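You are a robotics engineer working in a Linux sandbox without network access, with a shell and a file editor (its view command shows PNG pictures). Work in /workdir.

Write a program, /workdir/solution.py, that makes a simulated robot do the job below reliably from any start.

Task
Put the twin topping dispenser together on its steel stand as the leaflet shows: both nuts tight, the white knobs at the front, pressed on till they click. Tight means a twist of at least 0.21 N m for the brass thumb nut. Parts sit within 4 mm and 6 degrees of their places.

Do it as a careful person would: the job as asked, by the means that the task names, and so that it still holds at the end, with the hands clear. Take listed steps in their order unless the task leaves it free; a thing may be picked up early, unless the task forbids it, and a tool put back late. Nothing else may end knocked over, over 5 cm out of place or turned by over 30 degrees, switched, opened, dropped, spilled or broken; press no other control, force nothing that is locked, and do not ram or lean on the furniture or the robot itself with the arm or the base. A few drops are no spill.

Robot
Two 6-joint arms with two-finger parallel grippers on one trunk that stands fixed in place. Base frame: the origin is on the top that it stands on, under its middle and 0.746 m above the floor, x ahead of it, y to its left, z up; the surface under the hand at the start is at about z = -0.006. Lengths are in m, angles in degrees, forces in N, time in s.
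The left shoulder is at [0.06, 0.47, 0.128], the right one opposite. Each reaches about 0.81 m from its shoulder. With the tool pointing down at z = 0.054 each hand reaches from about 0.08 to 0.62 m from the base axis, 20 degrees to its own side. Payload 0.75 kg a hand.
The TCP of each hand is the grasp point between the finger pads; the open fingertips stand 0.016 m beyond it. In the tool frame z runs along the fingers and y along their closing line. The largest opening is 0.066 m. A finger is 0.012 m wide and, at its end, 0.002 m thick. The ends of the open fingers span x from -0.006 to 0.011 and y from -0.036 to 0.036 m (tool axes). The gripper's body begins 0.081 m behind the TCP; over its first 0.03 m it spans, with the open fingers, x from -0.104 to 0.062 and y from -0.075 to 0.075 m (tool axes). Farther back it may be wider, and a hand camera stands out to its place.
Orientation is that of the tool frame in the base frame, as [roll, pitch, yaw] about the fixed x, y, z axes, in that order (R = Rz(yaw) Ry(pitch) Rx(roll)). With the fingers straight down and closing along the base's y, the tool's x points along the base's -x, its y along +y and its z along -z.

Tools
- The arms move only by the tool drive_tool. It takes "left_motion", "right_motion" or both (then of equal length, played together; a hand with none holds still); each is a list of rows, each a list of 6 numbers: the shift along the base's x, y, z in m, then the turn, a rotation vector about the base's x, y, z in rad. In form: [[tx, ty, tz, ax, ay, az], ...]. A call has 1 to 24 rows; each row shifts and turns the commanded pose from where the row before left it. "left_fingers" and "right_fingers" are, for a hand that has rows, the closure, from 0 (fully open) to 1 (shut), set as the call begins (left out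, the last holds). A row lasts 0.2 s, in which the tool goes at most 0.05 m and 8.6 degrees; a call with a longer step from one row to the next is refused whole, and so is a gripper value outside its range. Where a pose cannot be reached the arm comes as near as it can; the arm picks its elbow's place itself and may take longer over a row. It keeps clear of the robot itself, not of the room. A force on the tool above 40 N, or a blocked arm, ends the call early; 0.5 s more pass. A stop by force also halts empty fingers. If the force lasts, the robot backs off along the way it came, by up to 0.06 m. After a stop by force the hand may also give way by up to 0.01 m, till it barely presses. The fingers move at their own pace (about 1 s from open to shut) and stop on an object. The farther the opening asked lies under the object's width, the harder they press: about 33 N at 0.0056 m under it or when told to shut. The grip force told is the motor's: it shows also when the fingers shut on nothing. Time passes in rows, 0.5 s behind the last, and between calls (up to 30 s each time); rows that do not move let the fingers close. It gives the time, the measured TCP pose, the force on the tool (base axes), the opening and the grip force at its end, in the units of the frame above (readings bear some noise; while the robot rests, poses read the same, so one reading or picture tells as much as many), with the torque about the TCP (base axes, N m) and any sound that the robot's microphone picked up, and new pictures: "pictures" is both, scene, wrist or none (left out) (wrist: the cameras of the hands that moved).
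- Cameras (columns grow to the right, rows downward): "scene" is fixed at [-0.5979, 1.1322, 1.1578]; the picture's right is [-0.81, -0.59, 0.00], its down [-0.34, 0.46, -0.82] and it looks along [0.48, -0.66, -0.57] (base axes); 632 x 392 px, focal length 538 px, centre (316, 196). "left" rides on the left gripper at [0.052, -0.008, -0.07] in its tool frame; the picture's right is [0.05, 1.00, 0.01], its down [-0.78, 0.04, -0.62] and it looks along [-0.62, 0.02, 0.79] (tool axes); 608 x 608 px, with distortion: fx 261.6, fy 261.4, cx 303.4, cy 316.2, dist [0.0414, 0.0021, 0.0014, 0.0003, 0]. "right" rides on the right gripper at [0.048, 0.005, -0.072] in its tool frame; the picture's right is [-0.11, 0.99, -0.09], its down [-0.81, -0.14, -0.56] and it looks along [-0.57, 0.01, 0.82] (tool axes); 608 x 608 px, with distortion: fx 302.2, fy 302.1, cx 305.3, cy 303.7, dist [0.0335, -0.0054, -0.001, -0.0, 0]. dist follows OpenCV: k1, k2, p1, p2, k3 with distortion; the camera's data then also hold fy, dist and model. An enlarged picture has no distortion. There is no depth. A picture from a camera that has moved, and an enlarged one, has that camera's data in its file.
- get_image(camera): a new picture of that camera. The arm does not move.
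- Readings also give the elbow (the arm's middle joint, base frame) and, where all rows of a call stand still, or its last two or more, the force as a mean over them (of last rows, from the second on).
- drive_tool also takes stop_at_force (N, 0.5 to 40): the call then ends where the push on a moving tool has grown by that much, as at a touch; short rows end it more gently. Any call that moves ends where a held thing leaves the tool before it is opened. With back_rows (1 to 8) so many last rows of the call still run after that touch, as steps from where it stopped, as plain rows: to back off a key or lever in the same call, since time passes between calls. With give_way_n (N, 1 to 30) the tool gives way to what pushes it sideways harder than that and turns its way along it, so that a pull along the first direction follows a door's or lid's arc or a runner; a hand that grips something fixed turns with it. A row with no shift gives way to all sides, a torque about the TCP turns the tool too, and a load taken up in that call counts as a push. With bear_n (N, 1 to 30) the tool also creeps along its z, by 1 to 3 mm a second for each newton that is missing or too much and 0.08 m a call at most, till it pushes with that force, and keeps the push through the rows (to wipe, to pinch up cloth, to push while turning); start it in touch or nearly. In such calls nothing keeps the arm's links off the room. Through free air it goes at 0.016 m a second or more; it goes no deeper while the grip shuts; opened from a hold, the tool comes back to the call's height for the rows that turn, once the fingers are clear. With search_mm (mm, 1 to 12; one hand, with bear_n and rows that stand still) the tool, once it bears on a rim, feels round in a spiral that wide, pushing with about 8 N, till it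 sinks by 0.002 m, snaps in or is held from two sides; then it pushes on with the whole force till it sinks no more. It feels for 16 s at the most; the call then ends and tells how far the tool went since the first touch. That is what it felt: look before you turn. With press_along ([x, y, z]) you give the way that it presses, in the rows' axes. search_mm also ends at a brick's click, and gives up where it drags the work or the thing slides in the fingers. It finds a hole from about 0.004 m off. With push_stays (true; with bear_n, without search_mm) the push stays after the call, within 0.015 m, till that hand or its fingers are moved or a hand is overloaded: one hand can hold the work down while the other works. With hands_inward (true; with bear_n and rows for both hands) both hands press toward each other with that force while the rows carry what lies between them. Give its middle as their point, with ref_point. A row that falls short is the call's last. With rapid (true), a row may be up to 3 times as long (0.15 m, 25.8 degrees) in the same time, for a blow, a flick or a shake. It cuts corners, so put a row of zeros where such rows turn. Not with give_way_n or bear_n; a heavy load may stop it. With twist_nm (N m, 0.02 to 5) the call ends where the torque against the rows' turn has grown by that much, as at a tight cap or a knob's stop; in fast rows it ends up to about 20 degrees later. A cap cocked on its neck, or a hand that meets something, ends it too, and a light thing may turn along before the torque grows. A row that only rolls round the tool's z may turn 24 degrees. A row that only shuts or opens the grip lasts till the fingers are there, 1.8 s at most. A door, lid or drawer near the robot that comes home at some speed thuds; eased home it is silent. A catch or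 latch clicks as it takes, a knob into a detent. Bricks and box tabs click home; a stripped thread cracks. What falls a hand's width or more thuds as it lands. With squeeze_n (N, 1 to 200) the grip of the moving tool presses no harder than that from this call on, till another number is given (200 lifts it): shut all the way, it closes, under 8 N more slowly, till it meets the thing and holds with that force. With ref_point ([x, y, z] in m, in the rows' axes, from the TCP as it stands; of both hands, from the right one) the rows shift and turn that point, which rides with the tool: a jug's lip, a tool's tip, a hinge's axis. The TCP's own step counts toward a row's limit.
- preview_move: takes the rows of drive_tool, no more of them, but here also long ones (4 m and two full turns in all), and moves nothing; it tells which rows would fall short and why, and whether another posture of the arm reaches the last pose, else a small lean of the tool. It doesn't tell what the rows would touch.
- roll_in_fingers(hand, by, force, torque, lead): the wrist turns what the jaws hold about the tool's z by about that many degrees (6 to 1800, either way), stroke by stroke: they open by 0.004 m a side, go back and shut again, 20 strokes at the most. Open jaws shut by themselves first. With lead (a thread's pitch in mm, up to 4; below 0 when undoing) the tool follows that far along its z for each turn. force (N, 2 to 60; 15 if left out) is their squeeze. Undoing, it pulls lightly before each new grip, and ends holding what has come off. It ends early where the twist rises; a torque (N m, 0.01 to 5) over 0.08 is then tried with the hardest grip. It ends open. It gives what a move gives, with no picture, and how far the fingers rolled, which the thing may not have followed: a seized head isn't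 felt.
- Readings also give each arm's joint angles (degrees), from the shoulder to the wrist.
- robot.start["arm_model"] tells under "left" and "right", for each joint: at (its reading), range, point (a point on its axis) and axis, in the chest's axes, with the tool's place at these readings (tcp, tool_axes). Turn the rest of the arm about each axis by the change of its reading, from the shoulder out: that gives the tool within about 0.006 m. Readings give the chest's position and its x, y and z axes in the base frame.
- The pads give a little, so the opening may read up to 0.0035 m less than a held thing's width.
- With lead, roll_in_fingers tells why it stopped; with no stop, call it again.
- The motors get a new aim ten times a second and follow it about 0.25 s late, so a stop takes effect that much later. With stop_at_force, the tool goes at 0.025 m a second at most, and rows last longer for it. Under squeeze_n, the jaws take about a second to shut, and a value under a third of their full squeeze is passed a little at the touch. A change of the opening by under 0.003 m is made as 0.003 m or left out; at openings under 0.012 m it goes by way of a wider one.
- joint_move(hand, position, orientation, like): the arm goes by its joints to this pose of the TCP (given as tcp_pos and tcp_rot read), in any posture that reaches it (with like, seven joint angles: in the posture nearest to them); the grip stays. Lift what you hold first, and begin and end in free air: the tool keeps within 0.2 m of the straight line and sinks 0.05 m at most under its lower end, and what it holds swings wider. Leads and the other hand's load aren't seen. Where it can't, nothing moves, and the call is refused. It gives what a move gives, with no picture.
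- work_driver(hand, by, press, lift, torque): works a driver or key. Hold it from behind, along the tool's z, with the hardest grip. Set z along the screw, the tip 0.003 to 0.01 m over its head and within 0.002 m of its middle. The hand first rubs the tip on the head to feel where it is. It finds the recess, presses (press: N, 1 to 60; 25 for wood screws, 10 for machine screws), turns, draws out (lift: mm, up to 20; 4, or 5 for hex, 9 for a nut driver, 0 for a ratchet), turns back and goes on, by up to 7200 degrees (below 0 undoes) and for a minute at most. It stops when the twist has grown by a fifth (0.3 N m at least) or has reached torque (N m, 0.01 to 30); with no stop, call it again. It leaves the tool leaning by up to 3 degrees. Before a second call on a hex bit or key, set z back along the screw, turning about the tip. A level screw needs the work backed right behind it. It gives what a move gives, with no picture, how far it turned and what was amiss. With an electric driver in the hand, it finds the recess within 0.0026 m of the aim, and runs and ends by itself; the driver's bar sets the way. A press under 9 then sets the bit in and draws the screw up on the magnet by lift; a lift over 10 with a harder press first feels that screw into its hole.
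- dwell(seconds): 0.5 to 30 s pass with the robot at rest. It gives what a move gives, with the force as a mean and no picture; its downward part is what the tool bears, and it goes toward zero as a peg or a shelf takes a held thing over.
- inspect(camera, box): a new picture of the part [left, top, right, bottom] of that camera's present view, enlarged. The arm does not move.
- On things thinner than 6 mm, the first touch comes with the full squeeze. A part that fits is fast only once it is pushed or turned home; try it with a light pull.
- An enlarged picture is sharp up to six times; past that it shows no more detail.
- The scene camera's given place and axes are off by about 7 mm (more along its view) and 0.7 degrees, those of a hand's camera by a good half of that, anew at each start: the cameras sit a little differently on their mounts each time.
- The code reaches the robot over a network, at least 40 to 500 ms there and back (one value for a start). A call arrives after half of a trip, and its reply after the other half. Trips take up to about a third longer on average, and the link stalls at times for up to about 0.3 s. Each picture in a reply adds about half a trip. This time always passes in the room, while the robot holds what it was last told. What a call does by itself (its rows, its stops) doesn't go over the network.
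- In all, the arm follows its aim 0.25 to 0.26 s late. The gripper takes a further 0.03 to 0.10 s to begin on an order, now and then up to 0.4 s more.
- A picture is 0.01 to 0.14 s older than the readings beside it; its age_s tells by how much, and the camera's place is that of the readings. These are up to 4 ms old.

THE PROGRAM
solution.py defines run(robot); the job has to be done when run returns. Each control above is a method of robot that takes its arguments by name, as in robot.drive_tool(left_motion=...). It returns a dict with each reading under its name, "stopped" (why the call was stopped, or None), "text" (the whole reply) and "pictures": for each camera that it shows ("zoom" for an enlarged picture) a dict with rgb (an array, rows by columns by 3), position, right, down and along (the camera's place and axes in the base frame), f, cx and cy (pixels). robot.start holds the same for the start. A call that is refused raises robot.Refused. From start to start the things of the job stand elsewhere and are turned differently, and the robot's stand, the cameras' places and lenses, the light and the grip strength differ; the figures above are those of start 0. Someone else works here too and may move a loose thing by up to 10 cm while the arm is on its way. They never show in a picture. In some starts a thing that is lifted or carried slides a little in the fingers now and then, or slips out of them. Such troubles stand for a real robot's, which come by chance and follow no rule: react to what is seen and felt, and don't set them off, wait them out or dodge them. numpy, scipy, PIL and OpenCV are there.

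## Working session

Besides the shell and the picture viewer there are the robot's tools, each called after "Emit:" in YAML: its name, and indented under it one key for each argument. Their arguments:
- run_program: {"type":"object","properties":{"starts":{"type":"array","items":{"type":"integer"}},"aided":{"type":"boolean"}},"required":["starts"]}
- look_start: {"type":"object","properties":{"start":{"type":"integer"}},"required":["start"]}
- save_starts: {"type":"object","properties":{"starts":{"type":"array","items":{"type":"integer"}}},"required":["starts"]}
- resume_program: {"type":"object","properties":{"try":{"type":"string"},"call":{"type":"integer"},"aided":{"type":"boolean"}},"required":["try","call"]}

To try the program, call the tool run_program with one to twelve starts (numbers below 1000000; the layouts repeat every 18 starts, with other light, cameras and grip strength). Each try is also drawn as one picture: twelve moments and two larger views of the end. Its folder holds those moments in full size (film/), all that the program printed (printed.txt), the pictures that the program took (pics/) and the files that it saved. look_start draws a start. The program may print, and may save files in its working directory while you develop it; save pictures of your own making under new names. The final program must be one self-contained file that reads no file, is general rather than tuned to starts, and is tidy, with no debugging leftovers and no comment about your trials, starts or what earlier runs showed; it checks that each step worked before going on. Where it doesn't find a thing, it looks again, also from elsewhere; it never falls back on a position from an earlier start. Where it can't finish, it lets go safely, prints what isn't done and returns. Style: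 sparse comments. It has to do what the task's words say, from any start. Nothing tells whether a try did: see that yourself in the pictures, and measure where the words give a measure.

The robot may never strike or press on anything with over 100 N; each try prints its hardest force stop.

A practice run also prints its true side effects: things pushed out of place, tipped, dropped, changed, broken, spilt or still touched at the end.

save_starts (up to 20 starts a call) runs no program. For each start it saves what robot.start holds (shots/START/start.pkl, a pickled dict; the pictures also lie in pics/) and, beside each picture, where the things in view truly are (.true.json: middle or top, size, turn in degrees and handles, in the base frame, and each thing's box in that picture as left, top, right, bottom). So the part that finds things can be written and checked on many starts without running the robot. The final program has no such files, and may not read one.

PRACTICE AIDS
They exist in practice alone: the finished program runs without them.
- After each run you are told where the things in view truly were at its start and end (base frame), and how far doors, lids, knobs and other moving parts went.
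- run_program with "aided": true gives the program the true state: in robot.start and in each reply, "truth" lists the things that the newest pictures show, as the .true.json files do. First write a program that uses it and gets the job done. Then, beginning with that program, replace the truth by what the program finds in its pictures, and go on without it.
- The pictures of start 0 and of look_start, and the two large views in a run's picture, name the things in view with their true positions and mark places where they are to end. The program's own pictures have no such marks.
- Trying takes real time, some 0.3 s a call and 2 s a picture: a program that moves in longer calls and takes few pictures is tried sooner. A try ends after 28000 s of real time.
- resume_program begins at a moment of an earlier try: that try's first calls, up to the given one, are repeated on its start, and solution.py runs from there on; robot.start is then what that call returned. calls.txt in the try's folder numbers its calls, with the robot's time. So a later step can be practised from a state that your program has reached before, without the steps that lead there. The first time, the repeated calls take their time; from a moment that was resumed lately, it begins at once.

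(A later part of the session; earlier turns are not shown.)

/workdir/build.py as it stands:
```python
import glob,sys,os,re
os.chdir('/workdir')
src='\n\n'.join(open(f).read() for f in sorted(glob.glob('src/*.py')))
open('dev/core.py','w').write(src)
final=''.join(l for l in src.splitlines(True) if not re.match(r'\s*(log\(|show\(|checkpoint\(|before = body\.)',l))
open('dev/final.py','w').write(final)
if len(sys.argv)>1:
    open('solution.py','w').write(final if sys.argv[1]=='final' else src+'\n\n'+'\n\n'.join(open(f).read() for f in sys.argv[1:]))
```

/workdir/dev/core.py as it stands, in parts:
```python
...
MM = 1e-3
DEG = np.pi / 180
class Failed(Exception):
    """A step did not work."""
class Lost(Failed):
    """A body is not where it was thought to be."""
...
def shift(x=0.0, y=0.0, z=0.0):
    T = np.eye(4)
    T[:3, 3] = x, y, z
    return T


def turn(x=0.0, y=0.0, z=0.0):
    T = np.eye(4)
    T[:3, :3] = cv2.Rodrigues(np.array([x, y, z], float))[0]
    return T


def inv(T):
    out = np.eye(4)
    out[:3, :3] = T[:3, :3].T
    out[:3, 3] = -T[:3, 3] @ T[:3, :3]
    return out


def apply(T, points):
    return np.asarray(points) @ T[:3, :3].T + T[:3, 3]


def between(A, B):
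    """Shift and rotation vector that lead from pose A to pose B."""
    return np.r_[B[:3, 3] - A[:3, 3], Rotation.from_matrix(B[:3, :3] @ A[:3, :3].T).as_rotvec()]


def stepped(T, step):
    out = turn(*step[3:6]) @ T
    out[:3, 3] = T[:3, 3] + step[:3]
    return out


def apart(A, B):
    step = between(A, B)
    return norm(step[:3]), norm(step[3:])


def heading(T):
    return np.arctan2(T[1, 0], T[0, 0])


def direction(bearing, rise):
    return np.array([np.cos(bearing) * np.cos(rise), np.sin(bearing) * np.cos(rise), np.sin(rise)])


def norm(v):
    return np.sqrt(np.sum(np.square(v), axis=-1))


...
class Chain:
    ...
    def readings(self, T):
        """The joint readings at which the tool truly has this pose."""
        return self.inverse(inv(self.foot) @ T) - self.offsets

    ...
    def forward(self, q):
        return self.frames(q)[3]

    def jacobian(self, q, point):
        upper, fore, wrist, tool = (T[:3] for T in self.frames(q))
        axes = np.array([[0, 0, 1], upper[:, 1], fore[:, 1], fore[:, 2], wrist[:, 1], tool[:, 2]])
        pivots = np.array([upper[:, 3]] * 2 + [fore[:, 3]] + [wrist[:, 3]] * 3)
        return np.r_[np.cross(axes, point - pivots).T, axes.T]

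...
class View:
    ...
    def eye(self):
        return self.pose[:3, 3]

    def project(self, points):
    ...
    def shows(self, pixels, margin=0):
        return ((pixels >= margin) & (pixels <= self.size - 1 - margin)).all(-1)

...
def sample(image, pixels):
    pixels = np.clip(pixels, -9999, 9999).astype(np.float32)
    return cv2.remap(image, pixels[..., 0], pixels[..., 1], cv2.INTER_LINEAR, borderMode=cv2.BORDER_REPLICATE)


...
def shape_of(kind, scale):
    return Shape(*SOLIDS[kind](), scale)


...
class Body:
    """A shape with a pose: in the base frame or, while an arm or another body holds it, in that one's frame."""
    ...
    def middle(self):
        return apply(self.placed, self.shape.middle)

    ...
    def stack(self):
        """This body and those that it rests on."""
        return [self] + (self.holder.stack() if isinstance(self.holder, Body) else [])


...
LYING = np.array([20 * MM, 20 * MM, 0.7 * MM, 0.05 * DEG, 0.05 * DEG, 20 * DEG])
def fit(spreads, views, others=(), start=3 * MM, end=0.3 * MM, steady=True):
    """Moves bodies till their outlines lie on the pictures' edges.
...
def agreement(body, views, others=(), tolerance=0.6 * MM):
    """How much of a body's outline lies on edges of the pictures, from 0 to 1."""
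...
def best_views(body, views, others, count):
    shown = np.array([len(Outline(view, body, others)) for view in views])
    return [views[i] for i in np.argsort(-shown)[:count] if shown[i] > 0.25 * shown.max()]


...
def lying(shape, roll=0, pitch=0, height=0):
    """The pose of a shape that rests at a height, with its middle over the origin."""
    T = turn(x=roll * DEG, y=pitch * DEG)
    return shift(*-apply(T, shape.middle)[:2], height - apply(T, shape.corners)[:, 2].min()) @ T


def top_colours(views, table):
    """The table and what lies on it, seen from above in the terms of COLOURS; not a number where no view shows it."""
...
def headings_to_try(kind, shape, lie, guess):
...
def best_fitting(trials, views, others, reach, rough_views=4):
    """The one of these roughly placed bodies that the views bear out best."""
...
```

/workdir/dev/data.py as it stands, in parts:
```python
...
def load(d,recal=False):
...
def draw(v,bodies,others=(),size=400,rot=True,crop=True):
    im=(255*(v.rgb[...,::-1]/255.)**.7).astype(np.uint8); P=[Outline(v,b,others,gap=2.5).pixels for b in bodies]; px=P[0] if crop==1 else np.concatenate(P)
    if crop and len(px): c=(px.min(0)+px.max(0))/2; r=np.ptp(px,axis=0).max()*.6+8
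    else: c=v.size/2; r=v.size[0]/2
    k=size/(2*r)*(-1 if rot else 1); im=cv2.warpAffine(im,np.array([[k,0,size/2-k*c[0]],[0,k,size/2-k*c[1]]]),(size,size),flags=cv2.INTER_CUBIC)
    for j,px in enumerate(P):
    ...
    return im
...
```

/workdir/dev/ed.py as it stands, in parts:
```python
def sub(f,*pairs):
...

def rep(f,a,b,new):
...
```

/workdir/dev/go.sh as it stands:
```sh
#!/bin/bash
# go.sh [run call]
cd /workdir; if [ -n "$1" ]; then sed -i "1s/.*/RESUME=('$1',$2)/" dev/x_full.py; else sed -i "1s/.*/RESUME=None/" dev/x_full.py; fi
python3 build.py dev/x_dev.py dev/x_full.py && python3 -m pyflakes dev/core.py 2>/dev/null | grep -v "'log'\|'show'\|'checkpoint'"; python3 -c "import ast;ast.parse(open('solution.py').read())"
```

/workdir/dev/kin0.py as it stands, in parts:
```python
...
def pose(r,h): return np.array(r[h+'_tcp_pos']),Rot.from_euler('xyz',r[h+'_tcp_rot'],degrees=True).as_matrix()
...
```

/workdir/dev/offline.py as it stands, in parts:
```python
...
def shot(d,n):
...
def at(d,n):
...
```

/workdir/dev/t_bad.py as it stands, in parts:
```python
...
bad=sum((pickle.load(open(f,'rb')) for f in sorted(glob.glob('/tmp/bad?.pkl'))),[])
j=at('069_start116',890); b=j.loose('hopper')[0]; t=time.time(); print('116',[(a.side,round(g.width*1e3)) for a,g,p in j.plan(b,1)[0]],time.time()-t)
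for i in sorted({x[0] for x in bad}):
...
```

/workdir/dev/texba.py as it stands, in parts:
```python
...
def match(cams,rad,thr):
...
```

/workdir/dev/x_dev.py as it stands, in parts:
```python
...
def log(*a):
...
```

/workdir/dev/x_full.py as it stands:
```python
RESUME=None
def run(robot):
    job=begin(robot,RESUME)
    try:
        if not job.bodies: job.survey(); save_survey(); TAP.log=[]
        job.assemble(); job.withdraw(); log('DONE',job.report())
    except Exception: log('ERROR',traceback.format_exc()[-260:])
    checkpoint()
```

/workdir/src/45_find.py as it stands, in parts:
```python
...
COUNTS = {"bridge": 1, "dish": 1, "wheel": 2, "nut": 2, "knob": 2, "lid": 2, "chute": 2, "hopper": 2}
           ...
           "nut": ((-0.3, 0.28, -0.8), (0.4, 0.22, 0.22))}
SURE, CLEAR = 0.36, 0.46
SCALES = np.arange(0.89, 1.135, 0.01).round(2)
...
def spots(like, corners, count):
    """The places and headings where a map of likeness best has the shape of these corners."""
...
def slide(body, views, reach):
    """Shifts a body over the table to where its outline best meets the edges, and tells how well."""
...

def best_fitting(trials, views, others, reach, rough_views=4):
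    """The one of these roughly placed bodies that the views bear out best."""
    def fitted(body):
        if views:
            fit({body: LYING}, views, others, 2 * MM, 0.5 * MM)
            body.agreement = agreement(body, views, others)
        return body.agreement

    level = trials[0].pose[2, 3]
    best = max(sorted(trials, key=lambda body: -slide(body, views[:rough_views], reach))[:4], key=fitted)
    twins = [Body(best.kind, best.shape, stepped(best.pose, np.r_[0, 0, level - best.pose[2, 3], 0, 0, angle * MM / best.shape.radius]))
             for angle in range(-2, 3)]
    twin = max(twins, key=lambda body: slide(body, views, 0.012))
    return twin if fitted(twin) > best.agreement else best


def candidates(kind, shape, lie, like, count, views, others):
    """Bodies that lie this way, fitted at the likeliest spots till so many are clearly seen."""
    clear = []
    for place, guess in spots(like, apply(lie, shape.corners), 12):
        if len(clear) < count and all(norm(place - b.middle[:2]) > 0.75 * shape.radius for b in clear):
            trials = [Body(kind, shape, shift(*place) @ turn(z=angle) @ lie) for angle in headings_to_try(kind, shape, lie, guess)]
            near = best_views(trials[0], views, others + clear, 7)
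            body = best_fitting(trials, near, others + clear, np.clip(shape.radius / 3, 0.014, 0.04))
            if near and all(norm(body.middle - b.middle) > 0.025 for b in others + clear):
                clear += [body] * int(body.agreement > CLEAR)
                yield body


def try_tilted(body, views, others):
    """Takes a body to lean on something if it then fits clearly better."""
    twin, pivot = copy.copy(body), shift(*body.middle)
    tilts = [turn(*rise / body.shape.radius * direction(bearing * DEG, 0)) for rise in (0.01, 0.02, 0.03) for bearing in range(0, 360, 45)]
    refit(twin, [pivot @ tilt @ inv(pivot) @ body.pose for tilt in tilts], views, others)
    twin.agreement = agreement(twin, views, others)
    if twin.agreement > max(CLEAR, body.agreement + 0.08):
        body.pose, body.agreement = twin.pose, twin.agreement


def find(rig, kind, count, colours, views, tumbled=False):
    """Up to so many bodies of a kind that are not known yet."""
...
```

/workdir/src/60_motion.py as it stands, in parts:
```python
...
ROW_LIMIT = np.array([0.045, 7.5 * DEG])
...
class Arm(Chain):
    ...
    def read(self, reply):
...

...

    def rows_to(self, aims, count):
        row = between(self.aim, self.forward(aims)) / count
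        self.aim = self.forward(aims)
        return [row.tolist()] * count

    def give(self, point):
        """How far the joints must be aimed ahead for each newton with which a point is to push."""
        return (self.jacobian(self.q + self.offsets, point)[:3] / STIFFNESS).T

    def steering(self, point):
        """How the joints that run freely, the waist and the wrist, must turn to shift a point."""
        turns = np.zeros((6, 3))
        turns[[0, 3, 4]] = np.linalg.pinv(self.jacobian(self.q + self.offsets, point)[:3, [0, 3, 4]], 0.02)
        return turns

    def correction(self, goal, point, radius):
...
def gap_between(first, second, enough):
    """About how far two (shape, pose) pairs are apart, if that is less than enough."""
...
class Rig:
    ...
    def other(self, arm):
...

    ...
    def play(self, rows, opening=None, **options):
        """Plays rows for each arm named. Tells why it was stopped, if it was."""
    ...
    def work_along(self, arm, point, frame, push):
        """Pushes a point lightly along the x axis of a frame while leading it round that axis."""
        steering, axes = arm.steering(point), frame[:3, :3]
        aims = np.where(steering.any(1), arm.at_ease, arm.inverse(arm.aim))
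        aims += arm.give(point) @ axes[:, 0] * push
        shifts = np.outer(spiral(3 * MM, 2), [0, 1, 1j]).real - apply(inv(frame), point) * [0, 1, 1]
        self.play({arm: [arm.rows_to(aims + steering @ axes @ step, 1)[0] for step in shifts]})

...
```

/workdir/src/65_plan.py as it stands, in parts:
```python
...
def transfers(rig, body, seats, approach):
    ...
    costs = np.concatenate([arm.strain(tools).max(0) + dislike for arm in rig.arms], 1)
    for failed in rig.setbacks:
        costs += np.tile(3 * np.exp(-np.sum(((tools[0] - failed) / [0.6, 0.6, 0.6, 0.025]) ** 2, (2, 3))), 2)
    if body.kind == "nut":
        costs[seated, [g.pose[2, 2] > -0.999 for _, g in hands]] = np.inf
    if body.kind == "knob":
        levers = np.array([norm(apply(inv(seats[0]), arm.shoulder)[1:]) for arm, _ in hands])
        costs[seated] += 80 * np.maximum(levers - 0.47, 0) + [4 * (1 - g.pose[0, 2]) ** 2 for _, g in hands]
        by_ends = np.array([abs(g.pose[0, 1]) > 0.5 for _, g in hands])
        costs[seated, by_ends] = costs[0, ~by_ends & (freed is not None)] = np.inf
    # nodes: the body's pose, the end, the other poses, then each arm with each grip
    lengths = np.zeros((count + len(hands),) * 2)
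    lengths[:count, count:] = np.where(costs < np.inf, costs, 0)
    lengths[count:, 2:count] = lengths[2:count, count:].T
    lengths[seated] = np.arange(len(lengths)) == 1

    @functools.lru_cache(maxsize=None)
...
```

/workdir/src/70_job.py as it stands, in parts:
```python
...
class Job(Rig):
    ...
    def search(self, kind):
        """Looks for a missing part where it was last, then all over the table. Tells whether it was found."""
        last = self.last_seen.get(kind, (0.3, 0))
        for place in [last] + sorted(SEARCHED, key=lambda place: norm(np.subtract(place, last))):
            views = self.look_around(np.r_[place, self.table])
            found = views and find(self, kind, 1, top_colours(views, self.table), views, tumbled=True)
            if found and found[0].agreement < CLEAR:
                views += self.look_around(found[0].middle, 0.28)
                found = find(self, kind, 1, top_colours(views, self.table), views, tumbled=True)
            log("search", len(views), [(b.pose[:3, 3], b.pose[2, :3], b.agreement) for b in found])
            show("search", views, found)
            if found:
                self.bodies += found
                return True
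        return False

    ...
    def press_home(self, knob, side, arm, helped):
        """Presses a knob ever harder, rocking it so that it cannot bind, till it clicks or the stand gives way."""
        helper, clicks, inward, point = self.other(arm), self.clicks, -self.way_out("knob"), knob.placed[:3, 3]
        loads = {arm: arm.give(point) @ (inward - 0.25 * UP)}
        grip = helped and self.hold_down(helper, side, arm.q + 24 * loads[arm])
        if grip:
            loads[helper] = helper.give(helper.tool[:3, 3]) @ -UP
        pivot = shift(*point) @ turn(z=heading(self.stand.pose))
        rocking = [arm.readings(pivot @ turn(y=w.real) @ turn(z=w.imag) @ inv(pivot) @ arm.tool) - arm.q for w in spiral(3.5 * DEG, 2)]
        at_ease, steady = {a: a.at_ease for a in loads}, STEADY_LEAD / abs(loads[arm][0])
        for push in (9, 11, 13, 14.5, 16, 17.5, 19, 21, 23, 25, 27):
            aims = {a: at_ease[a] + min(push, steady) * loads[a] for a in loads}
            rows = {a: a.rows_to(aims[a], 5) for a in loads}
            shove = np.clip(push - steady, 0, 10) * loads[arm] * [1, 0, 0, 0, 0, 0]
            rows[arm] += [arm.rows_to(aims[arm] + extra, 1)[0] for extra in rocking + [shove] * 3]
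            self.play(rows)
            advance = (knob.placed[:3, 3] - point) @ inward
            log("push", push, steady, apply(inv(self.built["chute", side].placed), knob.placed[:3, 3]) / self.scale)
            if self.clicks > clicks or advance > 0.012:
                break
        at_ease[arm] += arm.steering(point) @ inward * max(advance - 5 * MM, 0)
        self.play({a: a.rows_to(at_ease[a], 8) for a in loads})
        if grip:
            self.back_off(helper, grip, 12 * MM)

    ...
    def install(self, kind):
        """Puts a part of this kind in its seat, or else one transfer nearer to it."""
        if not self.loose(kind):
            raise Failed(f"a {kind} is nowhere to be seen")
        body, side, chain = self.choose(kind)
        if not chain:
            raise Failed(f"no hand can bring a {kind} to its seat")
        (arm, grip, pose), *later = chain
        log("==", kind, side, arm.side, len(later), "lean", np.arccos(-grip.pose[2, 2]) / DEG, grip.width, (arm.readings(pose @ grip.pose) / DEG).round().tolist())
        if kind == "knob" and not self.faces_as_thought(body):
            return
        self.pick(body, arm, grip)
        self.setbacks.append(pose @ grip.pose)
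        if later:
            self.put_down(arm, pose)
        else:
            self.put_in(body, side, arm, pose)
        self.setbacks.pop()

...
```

View /tmp/m.png

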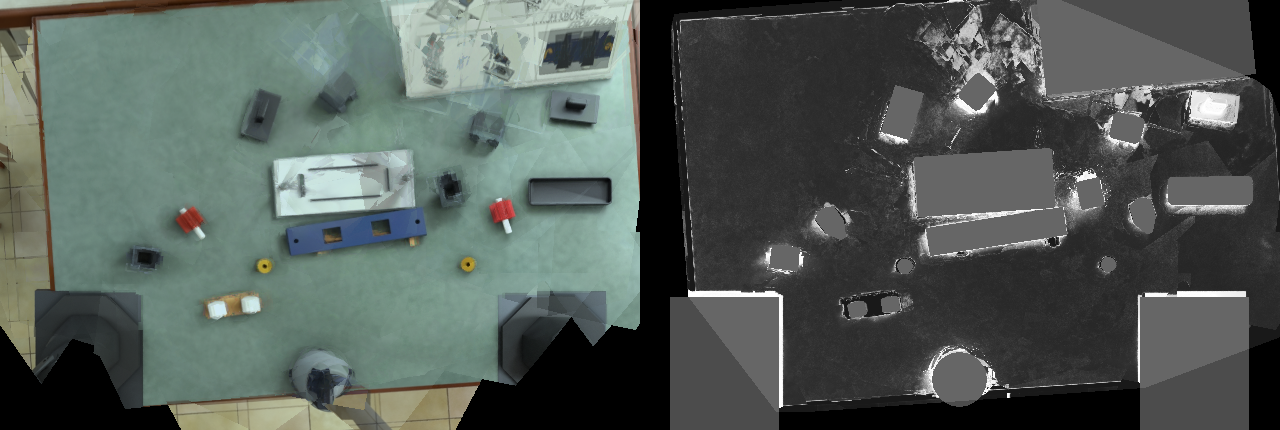

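```bash
cd /workdir/dev && cat > t_tmp.py <<'EOF'
from offline import *
d='069_start116'; j=at(d,37); rig,V=load(d); V=V[:22]; C=top_colours(V,rig.table)
shape=shape_of('lid',j.scale); allb=j.bodies
for name,others in (('then',[b for b in allb if b.kind not in('lid','chute','hopper')]),('all',allb)):
    lie=shift(z=j.table)@lying(shape)
    trials=[Body('lid',shape,shift(.54,-.51)@turn(z=a)@lie) for a in headings_to_try('lid',shape,lie,0)]
    near=best_views(trials[0],V,others,7); b=best_fitting(trials,near,others,.019)
    print(name,[V.index(v) for v in near],b.pose[:3,3]*1e3,heading(b.pose)/DEG,b.agreement,[round(agreement(b,[v],others),2) for v in near])
t=Body('lid',shape,shift(.551,-.511,j.table)@turn(z=83*DEG)); fit({t:LYING},near,others); print(t.pose[:3,3]*1e3,heading(t.pose)/DEG,agreement(t,near,others),[round(agreement(t,[v],others),2) for v in near])
cv2.imwrite('/tmp/m.png',np.vstack([np.hstack([draw(v,[x],others,260) for v in near]) for x in (b,t)]))
EOF
python3 t_tmp.py
```

```text
then [3, 5, 1, 17, 13, 10, 19] [ 542.09 -511.67   -0.85] 84.24678016180201 0.3020356733649867 [0.25, 0.28, 0.33, 0.3, 0.31, 0.07, 0.28]
all [3, 5, 1, 17, 13, 19] [ 542.   -511.87   -1.45] 81.36360023702926 0.3177844539471335 [0.25, 0.32, 0.31, 0.31, 0.3, 0.27]
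[ 551.08 -513.     -1.7 ] 83.3514816392016 0.49650243036930913 [0.39, 0.52, 0.47, 0.55, 0.45, 0.39]
```

View /tmp/m.png

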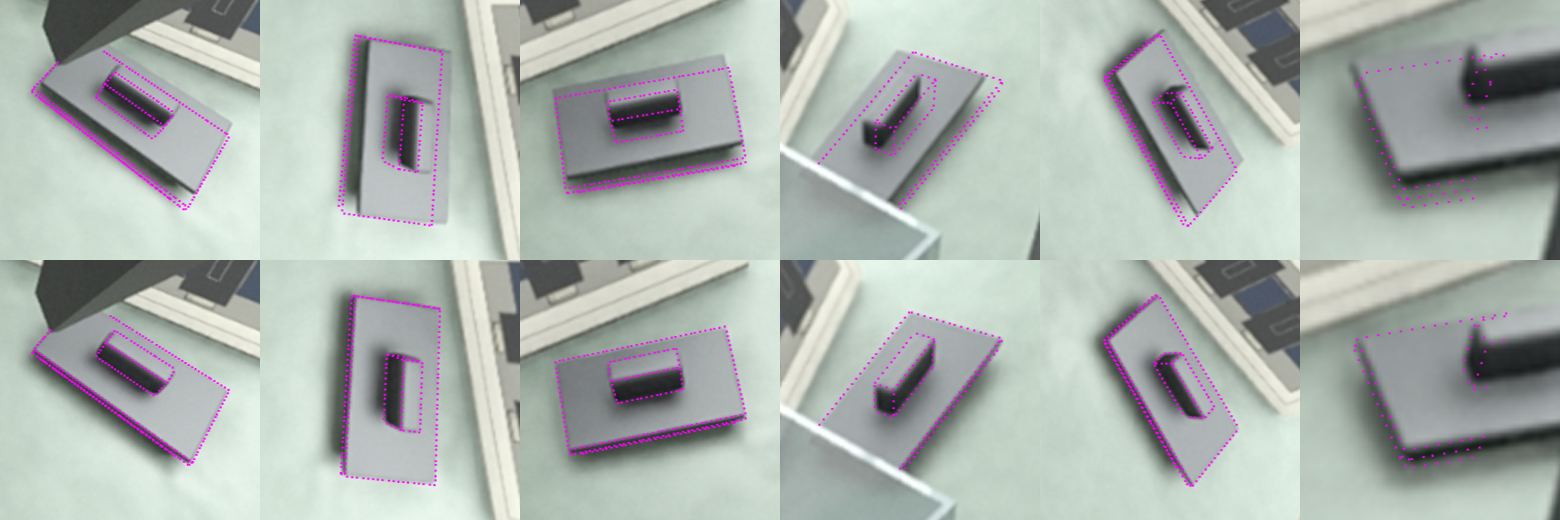

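```bash
cd /workdir/dev && cat > t_tmp.py <<'EOF'
from offline import *
import re
j=at('069_start112',976); a=j.arms[0]
def sv(a,q): return np.linalg.svd(a.jacobian(q,a.forward(q)[:3,3])[:3,[0,3,4]])[1]
print(a.q/DEG,sv(a,a.q)*1e3)
R=[]
for f in glob.glob('/workdir/runs/0[3-9]*/log.txt'):
    for l in open(f):
        m=re.match(r'\d+ == knob (\S+) (\w+) 0 lean (\S+) \S+ (\[.*\])',l)
        if m: q=np.array(eval(m[4]))*DEG; R.append((round(sv(j.arms[m[2]=='right'],q)[2]*1e3),f.split('/')[-2],m[3],m[4]))
R.sort(); print(*R[:8],sep='\n'); print([r[0] for r in R][::4])
EOF
python3 t_tmp.py; awk '$1>=996 && $1<=1075' ../runs/069_start112/log.txt | grep "==\|search\|slide\|push\| on " | cut -c1-150
```

```text
[-59.93  -4.26 123.37  47.26  22.87  58.9 ] [467.33 137.6   20.58]
(39, '037_start4', '40', '[-63.0, -2.0, 124.0, 61.0, 27.0, 56.0]')
(39, '037_start4', '40', '[-63.0, -2.0, 124.0, 61.0, 27.0, 56.0]')
(41, '069_start112', '40', '[-63.0, -2.0, 123.0, 60.0, 28.0, 57.0]')
(45, '063_start14', '40', '[-68.0, 6.0, 114.0, 58.0, 30.0, 61.0]')
(50, '065_start10', '40', '[-67.0, 7.0, 117.0, 84.0, 23.0, 19.0]')
(54, '065_start11', '40', '[-68.0, -8.0, 133.0, 84.0, 28.0, 17.0]')
(55, '060_start15', '40', '[-69.0, 4.0, 119.0, 81.0, 26.0, 25.0]')
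(57, '060_start6', '40', '[-69.0, 3.0, 125.0, 92.0, 29.0, 11.0]')
[39, 50, 59, 63, 70, 78, 85, 86, 88, 90, 92, 94, 98, 99, 103, 105, 109, 135, 142, 178]
1012 search 4 [(array([0.31, 0.31, 0.01]), array([-1.,  0.,  0.]), 0.5594606826172391)]
1012 == knob 1 left 0 lean 60 0.0347 [-77.0, 26.0, 97.0, 69.0, 87.0, -77.0]
1042 slide 1.5 [-9.7 2.0 -2.3]
1043 slide 1.5 [-7.2 2.0 -1.1]
1044 slide 2 [-3.3 2.6 -1.6]
1045 slide 2 [0.0 2.3 -1.1]
1048 on [-44.6 0.2 51.3]
1049 push 9 23.2 [-44.3 1.5 50.8]
1050 push 11 23.2 [-42.5 2.2 51.3]
1059 == lid -1 right 0 lean 50 0.0373 [49.0, 25.0, 60.0, 27.0, 63.0, -50.0]
```

```bash
cd /workdir && cat > /tmp/e.py <<'EOF'
exec(open('/workdir/dev/ed.py').read())
sub('src/60_motion.py','''    def rows_to(self, aims, count):
        row = between(self.aim, self.forward(aims)) / count
        self.aim = self.forward(aims)
        return [row.tolist()] * count
''','''    def rows_to(self, aims, count):
        whole, self.aim = between(self.aim, self.forward(aims)), self.forward(aims)
        count = max(count, int((norm(whole.reshape(2, 3)) / ROW_LIMIT).max() / 1.1) + 1)
        return [(whole / count).tolist()] * count

    def rows_through(self, path):
        return [row for aims in path for row in self.rows_to(aims, 1)]
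''',
'''        turns = np.zeros((6, 3))
        turns[[0, 3, 4]] = np.linalg.pinv(self.jacobian(self.q + self.offsets, point)[:3, [0, 3, 4]], 0.02)
        return turns
''','''        effect = self.jacobian(self.q + self.offsets, point)[:3] * [1, 0, 0, 1, 1, 0]
        return effect.T @ np.linalg.inv(effect @ effect.T + 0.02 ** 2 * np.eye(3))
''',
'''self.play({arm: [arm.rows_to(aims + steering @ axes @ step, 1)[0] for step in shifts]})''','''self.play({arm: arm.rows_through(aims + shifts @ (steering @ axes).T)})''')
sub('src/70_job.py','''rows[arm] += [arm.rows_to(aims[arm] + extra, 1)[0] for extra in rocking + [shove] * 3]''','''rows[arm] += arm.rows_through(aims[arm] + (rocking + [shove] * 3))''',
'''            if found and found[0].agreement < CLEAR:
''','''            if found:
''',
'''raise Failed(f"no hand can bring a {kind} to its seat")''','''raise Lost(body, "is out of both hands' reach")''')
sub('src/65_plan.py','''        by_ends = np.array(''','''        wrists = np.sin(np.concatenate([arm.readings(tools[0, seated]) for arm in rig.arms], 1))
        costs[seated] += 6 * np.maximum(0.6 - np.abs(wrists[..., 3] * wrists[..., 4]), 0)
        by_ends = np.array(''')
rep('src/45_find.py','def best_fitting(','def try_tilted(','''def best_fitting(trials, views, others, reach, rough_views=4):
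    """The one of these roughly placed bodies that the views bear out best."""
    def fitted(body):
        if views and not body.agreement:
            fit({body: LYING}, views, others, 2 * MM, 0.5 * MM)
            body.agreement = agreement(body, views, others)
        return body.agreement

    def beside(body, x=0, y=0, angle=0):
        return Body(body.kind, body.shape, stepped(body.pose, np.r_[x, y, level - body.pose[2, 3], 0, 0, angle]))

    level = trials[0].pose[2, 3]
    best = max(sorted(trials, key=lambda body: -slide(body, views[:rough_views], reach))[:4], key=fitted)
    turned = [beside(best, angle=arc * MM / best.shape.radius) for arc in range(-2, 3)]
    best = max(best, max(turned, key=lambda body: slide(body, views, 0.012)), key=fitted)
    if FAINT < best.agreement < CLEAR:
        steps = [7 * MM * direction(heading(best.pose) + quarter * np.pi / 2, 0)[:2] for quarter in range(4)]
        best = max(best, *(beside(best, *step) for step in steps), key=fitted)
    return best


def overlaps(body, other):
    return (norm(body.middle - other.middle) < 0.025
            or gap_between((body.shape, body.placed), (other.shape, other.placed), MM) < -3 * MM)


def candidates(kind, shape, lie, like, count, views, others):
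    """Bodies that lie this way, fitted at the likeliest spots till so many are clearly seen."""
    clear = []
    for place, guess in spots(like, apply(lie, shape.corners), 12):
        if len(clear) < count and all(norm(place - b.middle[:2]) > 0.75 * shape.radius for b in clear):
            trials = [Body(kind, shape, shift(*place) @ turn(z=angle) @ lie) for angle in headings_to_try(kind, shape, lie, guess)]
            near = best_views(trials[0], views, others + clear, 7)
            body = best_fitting(trials, near, others + clear, np.clip(shape.radius / 3, 0.014, 0.04))
            if near and not any(overlaps(body, other) for other in others + clear):
                clear += [body] * int(body.agreement > CLEAR)
                yield body


''')
sub('src/45_find.py','SURE, CLEAR = 0.36, 0.46','FAINT, SURE, CLEAR = 0.24, 0.36, 0.46')
EOF
python3 /tmp/e.py; python3 build.py; cd dev; cat > t_find.py <<'EOF'
from offline import *
cv2.setNumThreads(1)
core.log=lambda *a:None
for d in sys.argv[1:]:
    j=at(d,35 if os.path.exists(f'/workdir/runs/{d}/c35.pkl') else 37); old=j.bodies; rig,V=load(d); V=V[:22]; C=top_colours(V,rig.table); j.bodies=[]; out=''; t0=time.time()
    for k,n in {'stand':1,**COUNTS}.items():
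        f=find(j,k,n,C,V,tumbled=k=='nut' or 'T' in os.environ); j.bodies+=f; out+=f' {k}'+' MISSING'*(len(f)<n)
        for b in f:
            e=min([apart(b.pose,t.pose)[0] for t in old if t.kind==k] or [0]); out+=f'{b.agreement:.2f}'[1:]+(f'!!{e*1e3:.0f}' if e>.004 else '')
        if k=='bridge': j.bodies+=[b for b in old if b.kind=='leaflet']
    print(d,round(time.time()-t0),out,flush=True)
EOF
cat > t_tmp.py <<'EOF'
from offline import *
j,V,B=shot('069_start116',94); print(find(j,'lid',1,top_colours(V,j.table),V,tumbled=True))
EOF
python3 t_tmp.py; (python3 t_find.py 069_start11{2,4,5,6,7,8} 060_start1{3,4,5} > /tmp/m0.txt 2>&1 & python3 t_find.py 067_start1{08,09,10,11,13} 065_start{2,11,12} 060_start17 > /tmp/m1.txt 2>&1; wait); cat /tmp/m0.txt /tmp/m1.txt
```

```text
0 refit [0.2, 0.25, 0.24, 0.24, 0.24, 0.24, 0.2, 0.21, 0.19, 0.2, 0.25, 0.26, 0.26, 0.22, 0.18, 0.18, 0.16, 0.16, 0.26, 0.26, 0.26, 0.21, 0.15, 0.16]
0 refit [0.2, 0.18, 0.18, 0.2, 0.2, 0.22, 0.22, 0.21, 0.14, 0.17, 0.19, 0.18, 0.19, 0.2, 0.19, 0.16, 0.15, 0.15, 0.18, 0.19, 0.2, 0.19, 0.16, 0.15]
0 refit [0.18, 0.18, 0.19, 0.19, 0.2, 0.19, 0.2, 0.19, 0.15, 0.19, 0.15, 0.17, 0.18, 0.18, 0.2, 0.17, 0.18, 0.16, 0.17, 0.17, 0.15, 0.14, 0.17, 0.16]
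0 refit [0.12, 0.12, 0.16, 0.14, 0.14, 0.13, 0.14, 0.12, 0.12, 0.12, 0.13, 0.12, 0.13, 0.12, 0.12, 0.1, 0.11, 0.14, 0.13, 0.12, 0.1, 0.11, 0.06, 0.07]
0 rated lid [(0.23, '[24.9 11.9 12.7]', 1.0), (0.21, '[279.7 49.6 12.7]', 1.0), (0.2, '[258.3 30.0 12.5]', 1.0), (0.15, '[266.9 365.8 12.5]', 1.0)]
[]
069_start112 52  stand.63 bridge.55 dish.46 wheel.59.55 nut.64.54 knob.56.53 lid.57.51 chute.50.42 hopper.46.45
069_start114 23  stand.65 bridge.59 dish.48 wheel.64.56 nut.66.60 knob.57.57 lid.55.50 chute.51.49 hopper.58.52
069_start115 22  stand.69 bridge.61 dish.53 wheel.66.60 nut.66.62 knob.58.57 lid.54.52 chute.55.53 hopper.57.53
069_start116 19  stand.66 bridge.62 dish.48 wheel.63.62 nut.65.63 knob.62.55 lid.53.46!!628 chute.58.58 hopper.59.55
069_start117 27  stand.64 bridge.59 dish.45 wheel.61.55 nut.63.58 knob.57.52 lid.49.49 chute.58.51 hopper.58.48
069_start118 20  stand.61 bridge.57 dish.52 wheel.61.54 nut.61.57 knob.59.53 lid.54.47 chute.60.58 hopper.62.51
060_start13 33  stand.61 bridge.53 dish.45 wheel.58.58 nut.61.56 knob.61.53 lid.48.48 chute.55.47 hopper.60.57
060_start14 51  stand.61 bridge.51 dish.43 wheel.55.52 nut.58.53 knob.58.58 lid.47.40 chute.44.44 hopper.48.44
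060_start15 23  stand.66 bridge.57 dish.55 wheel.64.58 nut.64.59 knob.51.50 lid.57.49 chute.59.59 hopper.56.54
067_start108 20  stand.65 bridge.59 dish.53 wheel.58.58 nut.63.58 knob.60.56 lid.56.47 chute.57.55 hopper.58.56
067_start109 18  stand.63 bridge.62 dish.48 wheel.67.59 nut.63.62 knob.55.55 lid.55.55 chute.53.53 hopper.57.53
067_start110 18  stand.72 bridge.62 dish.53 wheel.66.63 nut.66.64 knob.56.53 lid.69.60 chute.56.51 hopper.60.55
067_start111 20  stand.68 bridge.57 dish.60 wheel.63.60 nut.66.63 knob.68.62 lid.57.56 chute.59.55 hopper.62.55
067_start113 19  stand.70 bridge.64 dish.48 wheel.66.59 nut.68.50 knob.64.63 lid.63.60 chute.57.55 hopper.62.56
065_start2 23  stand.62 bridge.62 dish.59 wheel.62.59 nut.66.54 knob.55.42 lid.63.52 chute.48.47 hopper.54.51
065_start11 23  stand.69 bridge.68 dish.56 wheel.69.63 nut.67.64 knob.66.64 lid.62.58 chute.59.56 hopper.59.54
065_start12 22  stand.59 bridge.64 dish.47 wheel.62.56 nut.70.64 knob.62.60 lid.62.55 chute.55.51 hopper.60.54
060_start17 19  stand.67 bridge.60 dish.54 wheel.64.63 nut.69.67 knob.66.59 lid.61.57 chute.51.49 hopper.59.57
```

```bash
cd /workdir; dev/go.sh
```

```text
(no output)
```

Emit:
run_program:
  starts: [119,120,121,122,123,124]

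```text
start 119: the program ran to its end; ended at 2057 s after 911 calls; force stops 0; side effects: none; picture: runs/070_start119/film.png
truly, at the start (base frame, m): spill dish middle [0.274, -0.265, 0.008], turned -94.0 degrees; dispenser bridge middle [0.219, 0.097, 0.013], turned 90.0 degrees; topping chute middle [0.137, 0.32, 0.026], turned 34.0 degrees; paddle wheel middle [0.333, 0.459, 0.019], turned -110.0 degrees; topping hopper middle [0.546, 0.266, 0.064], turned 64.0 degrees; hopper lid middle [0.493, 0.434, 0.012], turned 33.0 degrees; topping chute middle [0.161, -0.307, 0.026], turned 2.0 degrees; paddle wheel middle [0.366, -0.268, 0.019], turned -84.0 degrees; topping hopper middle [0.566, 0.104, 0.064], turned -31.0 degrees; hopper lid middle [0.476, -0.165, 0.012], turned -142.0 degrees; brass thumb nut middle [0.35, 0.307, 0.006], turned 178.0 degrees; paddle knob middle [0.23, 0.403, 0.02], turned 90.0 degrees; brass thumb nut middle [0.227, -0.143, 0.006], turned 138.0 degrees; paddle knob middle [0.23, 0.335, 0.02], turned 90.0 degrees; dispenser stand middle [0.365, 0.088, 0.064], turned -81.0 degrees; bridge rest middle [0.212, 0.097, 0.003], turned -88.0 degrees
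truly, at the end (base frame, m): spill dish middle [0.367, 0.09, 0.022], turned -81.0 degrees; dispenser bridge middle [0.365, 0.087, 0.113], turned 99.0 degrees; topping chute middle [0.356, 0.14, 0.121], turned 99.0 degrees; topping hopper middle [0.356, 0.14, 0.206], turned 99.0 degrees; hopper lid middle [0.355, 0.141, 0.279], turned -81.0 degrees; topping hopper middle [0.373, 0.034, 0.206], turned -81.0 degrees; hopper lid middle [0.374, 0.034, 0.279], turned -81.0 degrees; brass thumb nut middle [0.345, 0.219, 0.126], turned 92.0 degrees; paddle knob middle [0.31, 0.132, 0.148], turned -81.0 degrees; paddle knob middle [0.326, 0.026, 0.148], turned -80.0 degrees; knob rest middle [0.23, 0.369, 0.002], turned -90.0 degrees; wooden n letter middle [0.298, -0.77, 0.037], turned -87.0 degrees; wooden r letter middle [0.383, -0.766, 0.037], turned 93.0 degrees; wooden g letter middle [0.468, -0.762, 0.037], turned -87.0 degrees; dispenser stand middle [0.365, 0.088, 0.064], turned -81.0 degrees; leaflet middle [0.656, -0.209, 0.124], turned -91.0 degrees
911 DONE The dispenser is put together.

start 120: the program ran to its end; ended at 2029 s after 997 calls; force stops 0; side effects: none; picture: runs/070_start120/film.png
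truly, at the start (base frame, m): spill dish middle [0.254, -0.467, 0.008], turned -11.0 degrees; dispenser bridge middle [0.229, 0.038, 0.014], turned -91.0 degrees; topping chute middle [0.521, 0.173, 0.024], turned -36.0 degrees; paddle wheel middle [0.487, 0.305, 0.018], turned -65.0 degrees; topping hopper middle [0.409, 0.455, 0.058], turned 23.0 degrees; hopper lid middle [0.591, 0.297, 0.012], turned -19.0 degrees; topping chute middle [0.405, 0.172, 0.024], turned -87.0 degrees; paddle wheel middle [0.438, -0.388, 0.018], turned -97.0 degrees; topping hopper middle [0.408, -0.242, 0.058], turned -3.0 degrees; hopper lid middle [0.228, -0.279, 0.012], turned 128.0 degrees; brass thumb nut middle [0.336, 0.273, 0.006], turned 115.0 degrees; paddle knob middle [0.266, 0.394, 0.02], turned 60.0 degrees; brass thumb nut middle [0.334, -0.249, 0.006], turned -82.0 degrees; paddle knob middle [0.228, 0.327, 0.02], turned -32.0 degrees; dispenser stand middle [0.376, -0.027, 0.058], turned -95.0 degrees; bridge rest middle [0.239, 0.055, 0.005], turned -115.0 degrees
truly, at the end (base frame, m): spill dish middle [0.378, -0.026, 0.021], turned 84.0 degrees; dispenser bridge middle [0.377, -0.026, 0.101], turned -96.0 degrees; topping chute middle [0.381, 0.021, 0.108], turned -96.0 degrees; topping hopper middle [0.381, 0.02, 0.182], turned 84.0 degrees; hopper lid middle [0.381, 0.021, 0.247], turned -96.0 degrees; topping chute middle [0.372, -0.073, 0.108], turned -96.0 degrees; topping hopper middle [0.372, -0.073, 0.182], turned -96.0 degrees; hopper lid middle [0.372, -0.073, 0.247], turned 84.0 degrees; paddle knob middle [0.338, 0.025, 0.131], turned -96.0 degrees; brass thumb nut middle [0.365, -0.143, 0.112], turned -122.0 degrees; paddle knob middle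 [0.329, -0.068, 0.131], turned -97.0 degrees; knob rest middle [0.247, 0.36, 0.003], turned -120.0 degrees; leaflet middle [0.642, -0.242, 0.128], turned -96.0 degrees
997 DONE The dispenser is put together.

start 121: the program ran to its end; ended at 2270 s after 1097 calls; force stops 0; side effects: none; picture: runs/070_start121/film.png
truly, at the start (base frame, m): spill dish middle [0.104, -0.139, 0.002], turned 76.0 degrees; dispenser bridge middle [0.238, -0.04, 0.009], turned 93.0 degrees; topping chute middle [0.446, 0.185, 0.019], turned -170.0 degrees; paddle wheel middle [0.396, 0.279, 0.012], turned -78.0 degrees; topping hopper middle [0.322, 0.47, 0.054], turned 2.0 degrees; hopper lid middle [0.593, 0.388, 0.006], turned 113.0 degrees; topping chute middle [0.236, -0.378, 0.019], turned -151.0 degrees; paddle wheel middle [0.403, -0.386, 0.012], turned -86.0 degrees; topping hopper middle [0.459, -0.277, 0.054], turned -167.0 degrees; hopper lid middle [0.505, -0.395, 0.006], turned -20.0 degrees; brass thumb nut middle [0.162, 0.074, 0.0], turned -54.0 degrees; paddle knob middle [0.166, 0.328, 0.014], turned 109.0 degrees; brass thumb nut middle [0.379, -0.232, 0.0], turned 140.0 degrees; paddle knob middle [0.191, 0.257, 0.014], turned 22.0 degrees; dispenser stand middle [0.367, -0.039, 0.054], turned -81.0 degrees; bridge rest middle [0.229, -0.05, -0.001], turned -88.0 degrees
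truly, at the end (base frame, m): spill dish middle [0.368, -0.039, 0.015], turned 98.0 degrees; dispenser bridge middle [0.367, -0.038, 0.099], turned 98.0 degrees; topping chute middle [0.36, 0.011, 0.106], turned 98.0 degrees; topping hopper middle [0.359, 0.01, 0.184], turned -82.0 degrees; hopper lid middle [0.359, 0.011, 0.251], turned 98.0 degrees; topping chute middle [0.374, -0.087, 0.106], turned -83.0 degrees; topping hopper middle [0.374, -0.087, 0.184], turned 97.0 degrees; hopper lid middle [0.374, -0.086, 0.251], turned -83.0 degrees; brass thumb nut middle [0.349, 0.083, 0.111], turned 161.0 degrees; paddle knob middle [0.331, -0.091, 0.131], turned -84.0 degrees; brass thumb nut middle [0.385, -0.16, 0.111], turned 121.0 degrees; paddle knob middle [0.317, 0.005, 0.131], turned -82.0 degrees; knob rest middle [0.179, 0.293, -0.003], turned -70.0 degrees; leaflet middle [0.68, -0.347, 0.119], turned -86.0 degrees
1097 DONE The dispenser is put together.

start 122: the program ran to its end; ended at 2418 s after 1204 calls; force stops 0; side effects: none; picture: runs/070_start122/film.png
truly, at the start (base frame, m): spill dish middle [0.188, -0.342, 0.006], turned 119.0 degrees; dispenser bridge middle [0.203, 0.034, 0.013], turned -112.0 degrees; topping chute middle [0.519, 0.196, 0.023], turned -60.0 degrees; paddle wheel middle [0.501, 0.369, 0.016], turned -95.0 degrees; topping hopper middle [0.559, 0.025, 0.057], turned 14.0 degrees; hopper lid middle [0.38, 0.262, 0.01], turned 63.0 degrees; topping chute middle [0.341, -0.239, 0.023], turned 59.0 degrees; paddle wheel middle [0.32, -0.31, 0.016], turned -108.0 degrees; topping hopper middle [0.47, -0.247, 0.057], turned 19.0 degrees; hopper lid middle [0.332, -0.428, 0.01], turned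 -5.0 degrees; brass thumb nut middle [0.27, 0.25, 0.004], turned -97.0 degrees; paddle knob middle [0.196, 0.292, 0.018], turned 77.0 degrees; brass thumb nut middle [0.216, -0.146, 0.004], turned -85.0 degrees; paddle knob middle [0.197, 0.217, 0.018], turned -86.0 degrees; dispenser stand middle [0.366, 0.013, 0.057], turned -93.0 degrees; bridge rest middle [0.203, 0.034, 0.003], turned -112.0 degrees
truly, at the end (base frame, m): spill dish middle [0.367, 0.013, 0.019], turned 86.0 degrees; dispenser bridge middle [0.367, 0.013, 0.101], turned -93.0 degrees; topping chute middle [0.37, 0.061, 0.108], turned -93.0 degrees; topping hopper middle [0.37, 0.061, 0.184], turned 86.0 degrees; hopper lid middle [0.37, 0.061, 0.249], turned 86.0 degrees; topping chute middle [0.365, -0.035, 0.108], turned 87.0 degrees; topping hopper middle [0.365, -0.035, 0.184], turned -93.0 degrees; hopper lid middle [0.365, -0.035, 0.249], turned 87.0 degrees; brass thumb nut middle [0.373, 0.132, 0.113], turned -146.0 degrees; paddle knob middle [0.321, -0.032, 0.132], turned -93.0 degrees; brass thumb nut middle [0.359, -0.107, 0.113], turned -147.0 degrees; paddle knob middle [0.328, 0.062, 0.132], turned -93.0 degrees; leaflet middle [0.635, -0.329, 0.128], turned -94.0 degrees
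42 FAILED a dish has been moved
138 FAILED a bridge slipped out of the fingers
736 FAILED a chute slipped out of the fingers
1204 DONE The dispenser is put together.

start 123: the program ran to its end; ended at 2063 s after 1090 calls; force stops 0; side effects: none; picture: runs/070_start123/film.png
truly, at the start (base frame, m): spill dish middle [0.298, -0.441, 0.004], turned 152.0 degrees; dispenser bridge middle [0.226, 0.028, 0.01], turned 86.0 degrees; topping chute middle [0.259, 0.425, 0.022], turned 26.0 degrees; paddle wheel middle [0.341, 0.364, 0.015], turned -55.0 degrees; topping hopper middle [0.482, 0.464, 0.06], turned -121.0 degrees; hopper lid middle [0.526, 0.269, 0.008], turned -40.0 degrees; topping chute middle [0.475, -0.46, 0.022], turned 166.0 degrees; paddle wheel middle [0.342, -0.291, 0.015], turned -125.0 degrees; topping hopper middle [0.525, 0.107, 0.06], turned -162.0 degrees; hopper lid middle [0.474, -0.258, 0.008], turned -77.0 degrees; brass thumb nut middle [0.269, 0.209, 0.001], turned 67.0 degrees; paddle knob middle [0.144, 0.331, 0.016], turned 143.0 degrees; brass thumb nut middle [0.27, -0.183, 0.001], turned 43.0 degrees; paddle knob middle [0.198, 0.288, 0.016], turned 141.0 degrees; dispenser stand middle [0.372, 0.004, 0.06], turned -86.0 degrees; bridge rest middle [0.222, 0.044, -0.001], turned -84.0 degrees
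truly, at the end (base frame, m): spill dish middle [0.373, 0.004, 0.018], turned -86.0 degrees; dispenser bridge middle [0.373, 0.003, 0.11], turned 94.0 degrees; topping chute middle [0.37, 0.057, 0.118], turned -86.0 degrees; topping hopper middle [0.377, -0.051, 0.203], turned 94.0 degrees; hopper lid middle [0.37, 0.058, 0.277], turned -86.0 degrees; topping hopper middle [0.37, 0.057, 0.203], turned -86.0 degrees; hopper lid middle [0.377, -0.05, 0.277], turned -86.0 degrees; brass thumb nut middle [0.363, 0.138, 0.123], turned 1.0 degrees; paddle knob middle [0.322, 0.054, 0.145], turned -86.0 degrees; paddle knob middle [0.329, -0.053, 0.145], turned -87.0 degrees; knob rest middle [0.172, 0.309, -0.003], turned -39.0 degrees; leaflet middle [0.666, -0.343, 0.119], turned -91.0 degrees
1090 DONE The dispenser is put together.

start 124: the program ran to its end; ended at 1939 s after 969 calls; force stops 0; side effects: none; picture: runs/070_start124/film.png
truly, at the start (base frame, m): spill dish middle [0.116, -0.081, 0.0], turned 73.0 degrees; dispenser bridge middle [0.221, -0.034, 0.006], turned 89.0 degrees; topping chute middle [0.144, 0.308, 0.017], turned -98.0 degrees; paddle wheel middle [0.352, 0.306, 0.01], turned -92.0 degrees; topping hopper middle [0.567, 0.159, 0.051], turned -153.0 degrees; hopper lid middle [0.447, 0.174, 0.004], turned 66.0 degrees; topping chute middle [0.503, -0.036, 0.017], turned 166.0 degrees; paddle wheel middle [0.251, -0.396, 0.01], turned -100.0 degrees; topping hopper middle [0.325, -0.48, 0.051], turned 153.0 degrees; hopper lid middle [0.477, -0.11, 0.004], turned -92.0 degrees; brass thumb nut middle [0.165, 0.064, -0.002], turned -40.0 degrees; paddle knob middle [0.245, 0.312, 0.011], turned 117.0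 degrees; brass thumb nut middle [0.312, -0.284, -0.002], turned -86.0 degrees; paddle knob middle [0.278, 0.246, 0.011], turned -64.0 degrees; dispenser stand middle [0.337, -0.029, 0.051], turned -98.0 degrees; bridge rest middle [0.22, -0.026, -0.004], turned -97.0 degrees
truly, at the end (base frame, m): spill dish middle [0.338, -0.028, 0.013], turned 82.0 degrees; dispenser bridge middle [0.338, -0.03, 0.096], turned 82.0 degrees; topping chute middle [0.345, 0.018, 0.103], turned 81.0 degrees; topping hopper middle [0.345, 0.019, 0.181], turned -99.0 degrees; hopper lid middle [0.345, 0.019, 0.247], turned 81.0 degrees; topping hopper middle [0.331, -0.078, 0.181], turned -98.0 degrees; hopper lid middle [0.332, -0.077, 0.247], turned 82.0 degrees; paddle knob middle [0.302, 0.025, 0.128], turned -99.0 degrees; paddle knob middle [0.287, -0.072, 0.128], turned -98.0 degrees; leaflet middle [0.545, -0.408, 0.129], turned -89.0 degrees; knob rest middle [0.262, 0.279, -0.006], turned -63.0 degrees
969 DONE The dispenser is put together.
```

```bash
cd /workdir/dev && cat > t_leaf.py <<'EOF'
from offline import *
core.log=lambda *a:None
ims=[]
for d in sys.argv[1:]:
    j=at(d,37); rig,V=load(d); b=[b for b in j.bodies if b.kind=='leaflet'][0]; s=b.shape.high[1]/.205
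    u,w=np.meshgrid(np.linspace(205,-205,520),np.linspace(1,0,380)); P=apply(b.pose,np.stack([-94+149*w,u,259*w],-1)*MM*s)
    def q(v):
        px=v.project(P); return (v.shows(px)&(sample(v.fingers,px)==0))*np.abs(np.linalg.det(np.stack(np.gradient(px,axis=(0,1)),-1)))*((P-v.eye)@v.pose[:3,2]>.05)
    Q=np.array([q(v) for v in V]); I=np.array([sample(v.rgb,v.project(P)) for v in V])
    im=np.take_along_axis(I,Q.argmax(0)[None,...,None],0)[0][...,::-1].copy(); cv2.putText(im,d[-3:],(5,20),0,.6,(0,0,255),2); ims.append(im)
cv2.imwrite('/tmp/m.png',np.vstack([np.hstack(ims[i:i+3]) for i in range(0,len(ims),3)]))
EOF
python3 t_leaf.py 070_start1{19,20,21,23,24} 069_start11{5,8} 067_start1{09,13}; cat > stats.py <<'EOF'
import sys,re,glob
for d in sorted(sum((glob.glob(f'/workdir/runs/{a}_*') for a in sys.argv[1:]),[])):
    out=[]; 
    for l in open(d+'/log.txt'):
        w=l.split()
        if len(w)<2: continue
        if w[1]=='==': out.append([w[2][:2],0,''])
        if w[1] in('at','on'): out[-1][1]+=1
        if w[1]=='push': out[-1][2]='p'+w[2]
        if w[1]=='anew': out[-1][2]+='A'
    print(d[-3:],' '.join(f'{a}{b or ""}{c}' for a,b,c in out))
EOF
python3 stats.py 069 070
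```

```text
112 di di2 br3 nu2 nu2 ch6 ch4 wh12 wh4 ho3 ho4 kn kn kn1p11 kn kn1p11 li3 li2
114 di di2 br3 nu3 nu2 ch5 ch5 wh5 wh3 ho3 ho3 kn kn1p14.5 kn1p9 li3 li3
115 di2 br3 nu2 nu2 ch4 ch4 wh5 wh3 ho4 ho ho3 kn1p13 kn kn1p16 li3 li3
116 ro ro ro ro di2 br br3 nu2 nu3 ch4 ch3 wh3 wh4 ho8 ro
117 di di2 br4 nu nu2 nu2 ch4 ch4 wh5 wh4 ho5 ho7 kn1p11 kn kn1p13 li3 li3
118 di3 br3 nu2 nu3 ch5 ch3 wh4 wh4 ho4 ho3 kn kn1p14.5 kn kn1p14.5 li2 li3
119 di2 br4 nu3 nu2 ch4 ch4 wh3 wh4 ho3 ho3 kn1p13 kn1p13 li li2 li3
120 di2 br4 nu2 nu nu2 ch4 ch4 wh3 wh3 ho3 ho3 kn1p21 kn kn1p17.5 li4 li4
121 di2 br3 nu2 nu nu4 ch4 ch4 wh4 wh4 ho3 ho3 kn kn1p11 kn kn kn1p16 li6 li3
122 di di2 br br5 nu2 nu2 ch3 ch ch4 wh3 wh3 ho3 ho3 kn kn1p13 kn1p11 li3 li2
123 di2 br3 nu3 nu2 ch4 ch5 wh4 wh4 ho ho4 ho4 kn kn kn1p13 kn kn kn1p11 li5 li2
124 di4 br4 nu2 nu2 ch4 ch4 wh3 wh3 ho3 ho2 kn kn1p13 kn1p16 li4 li li2
```

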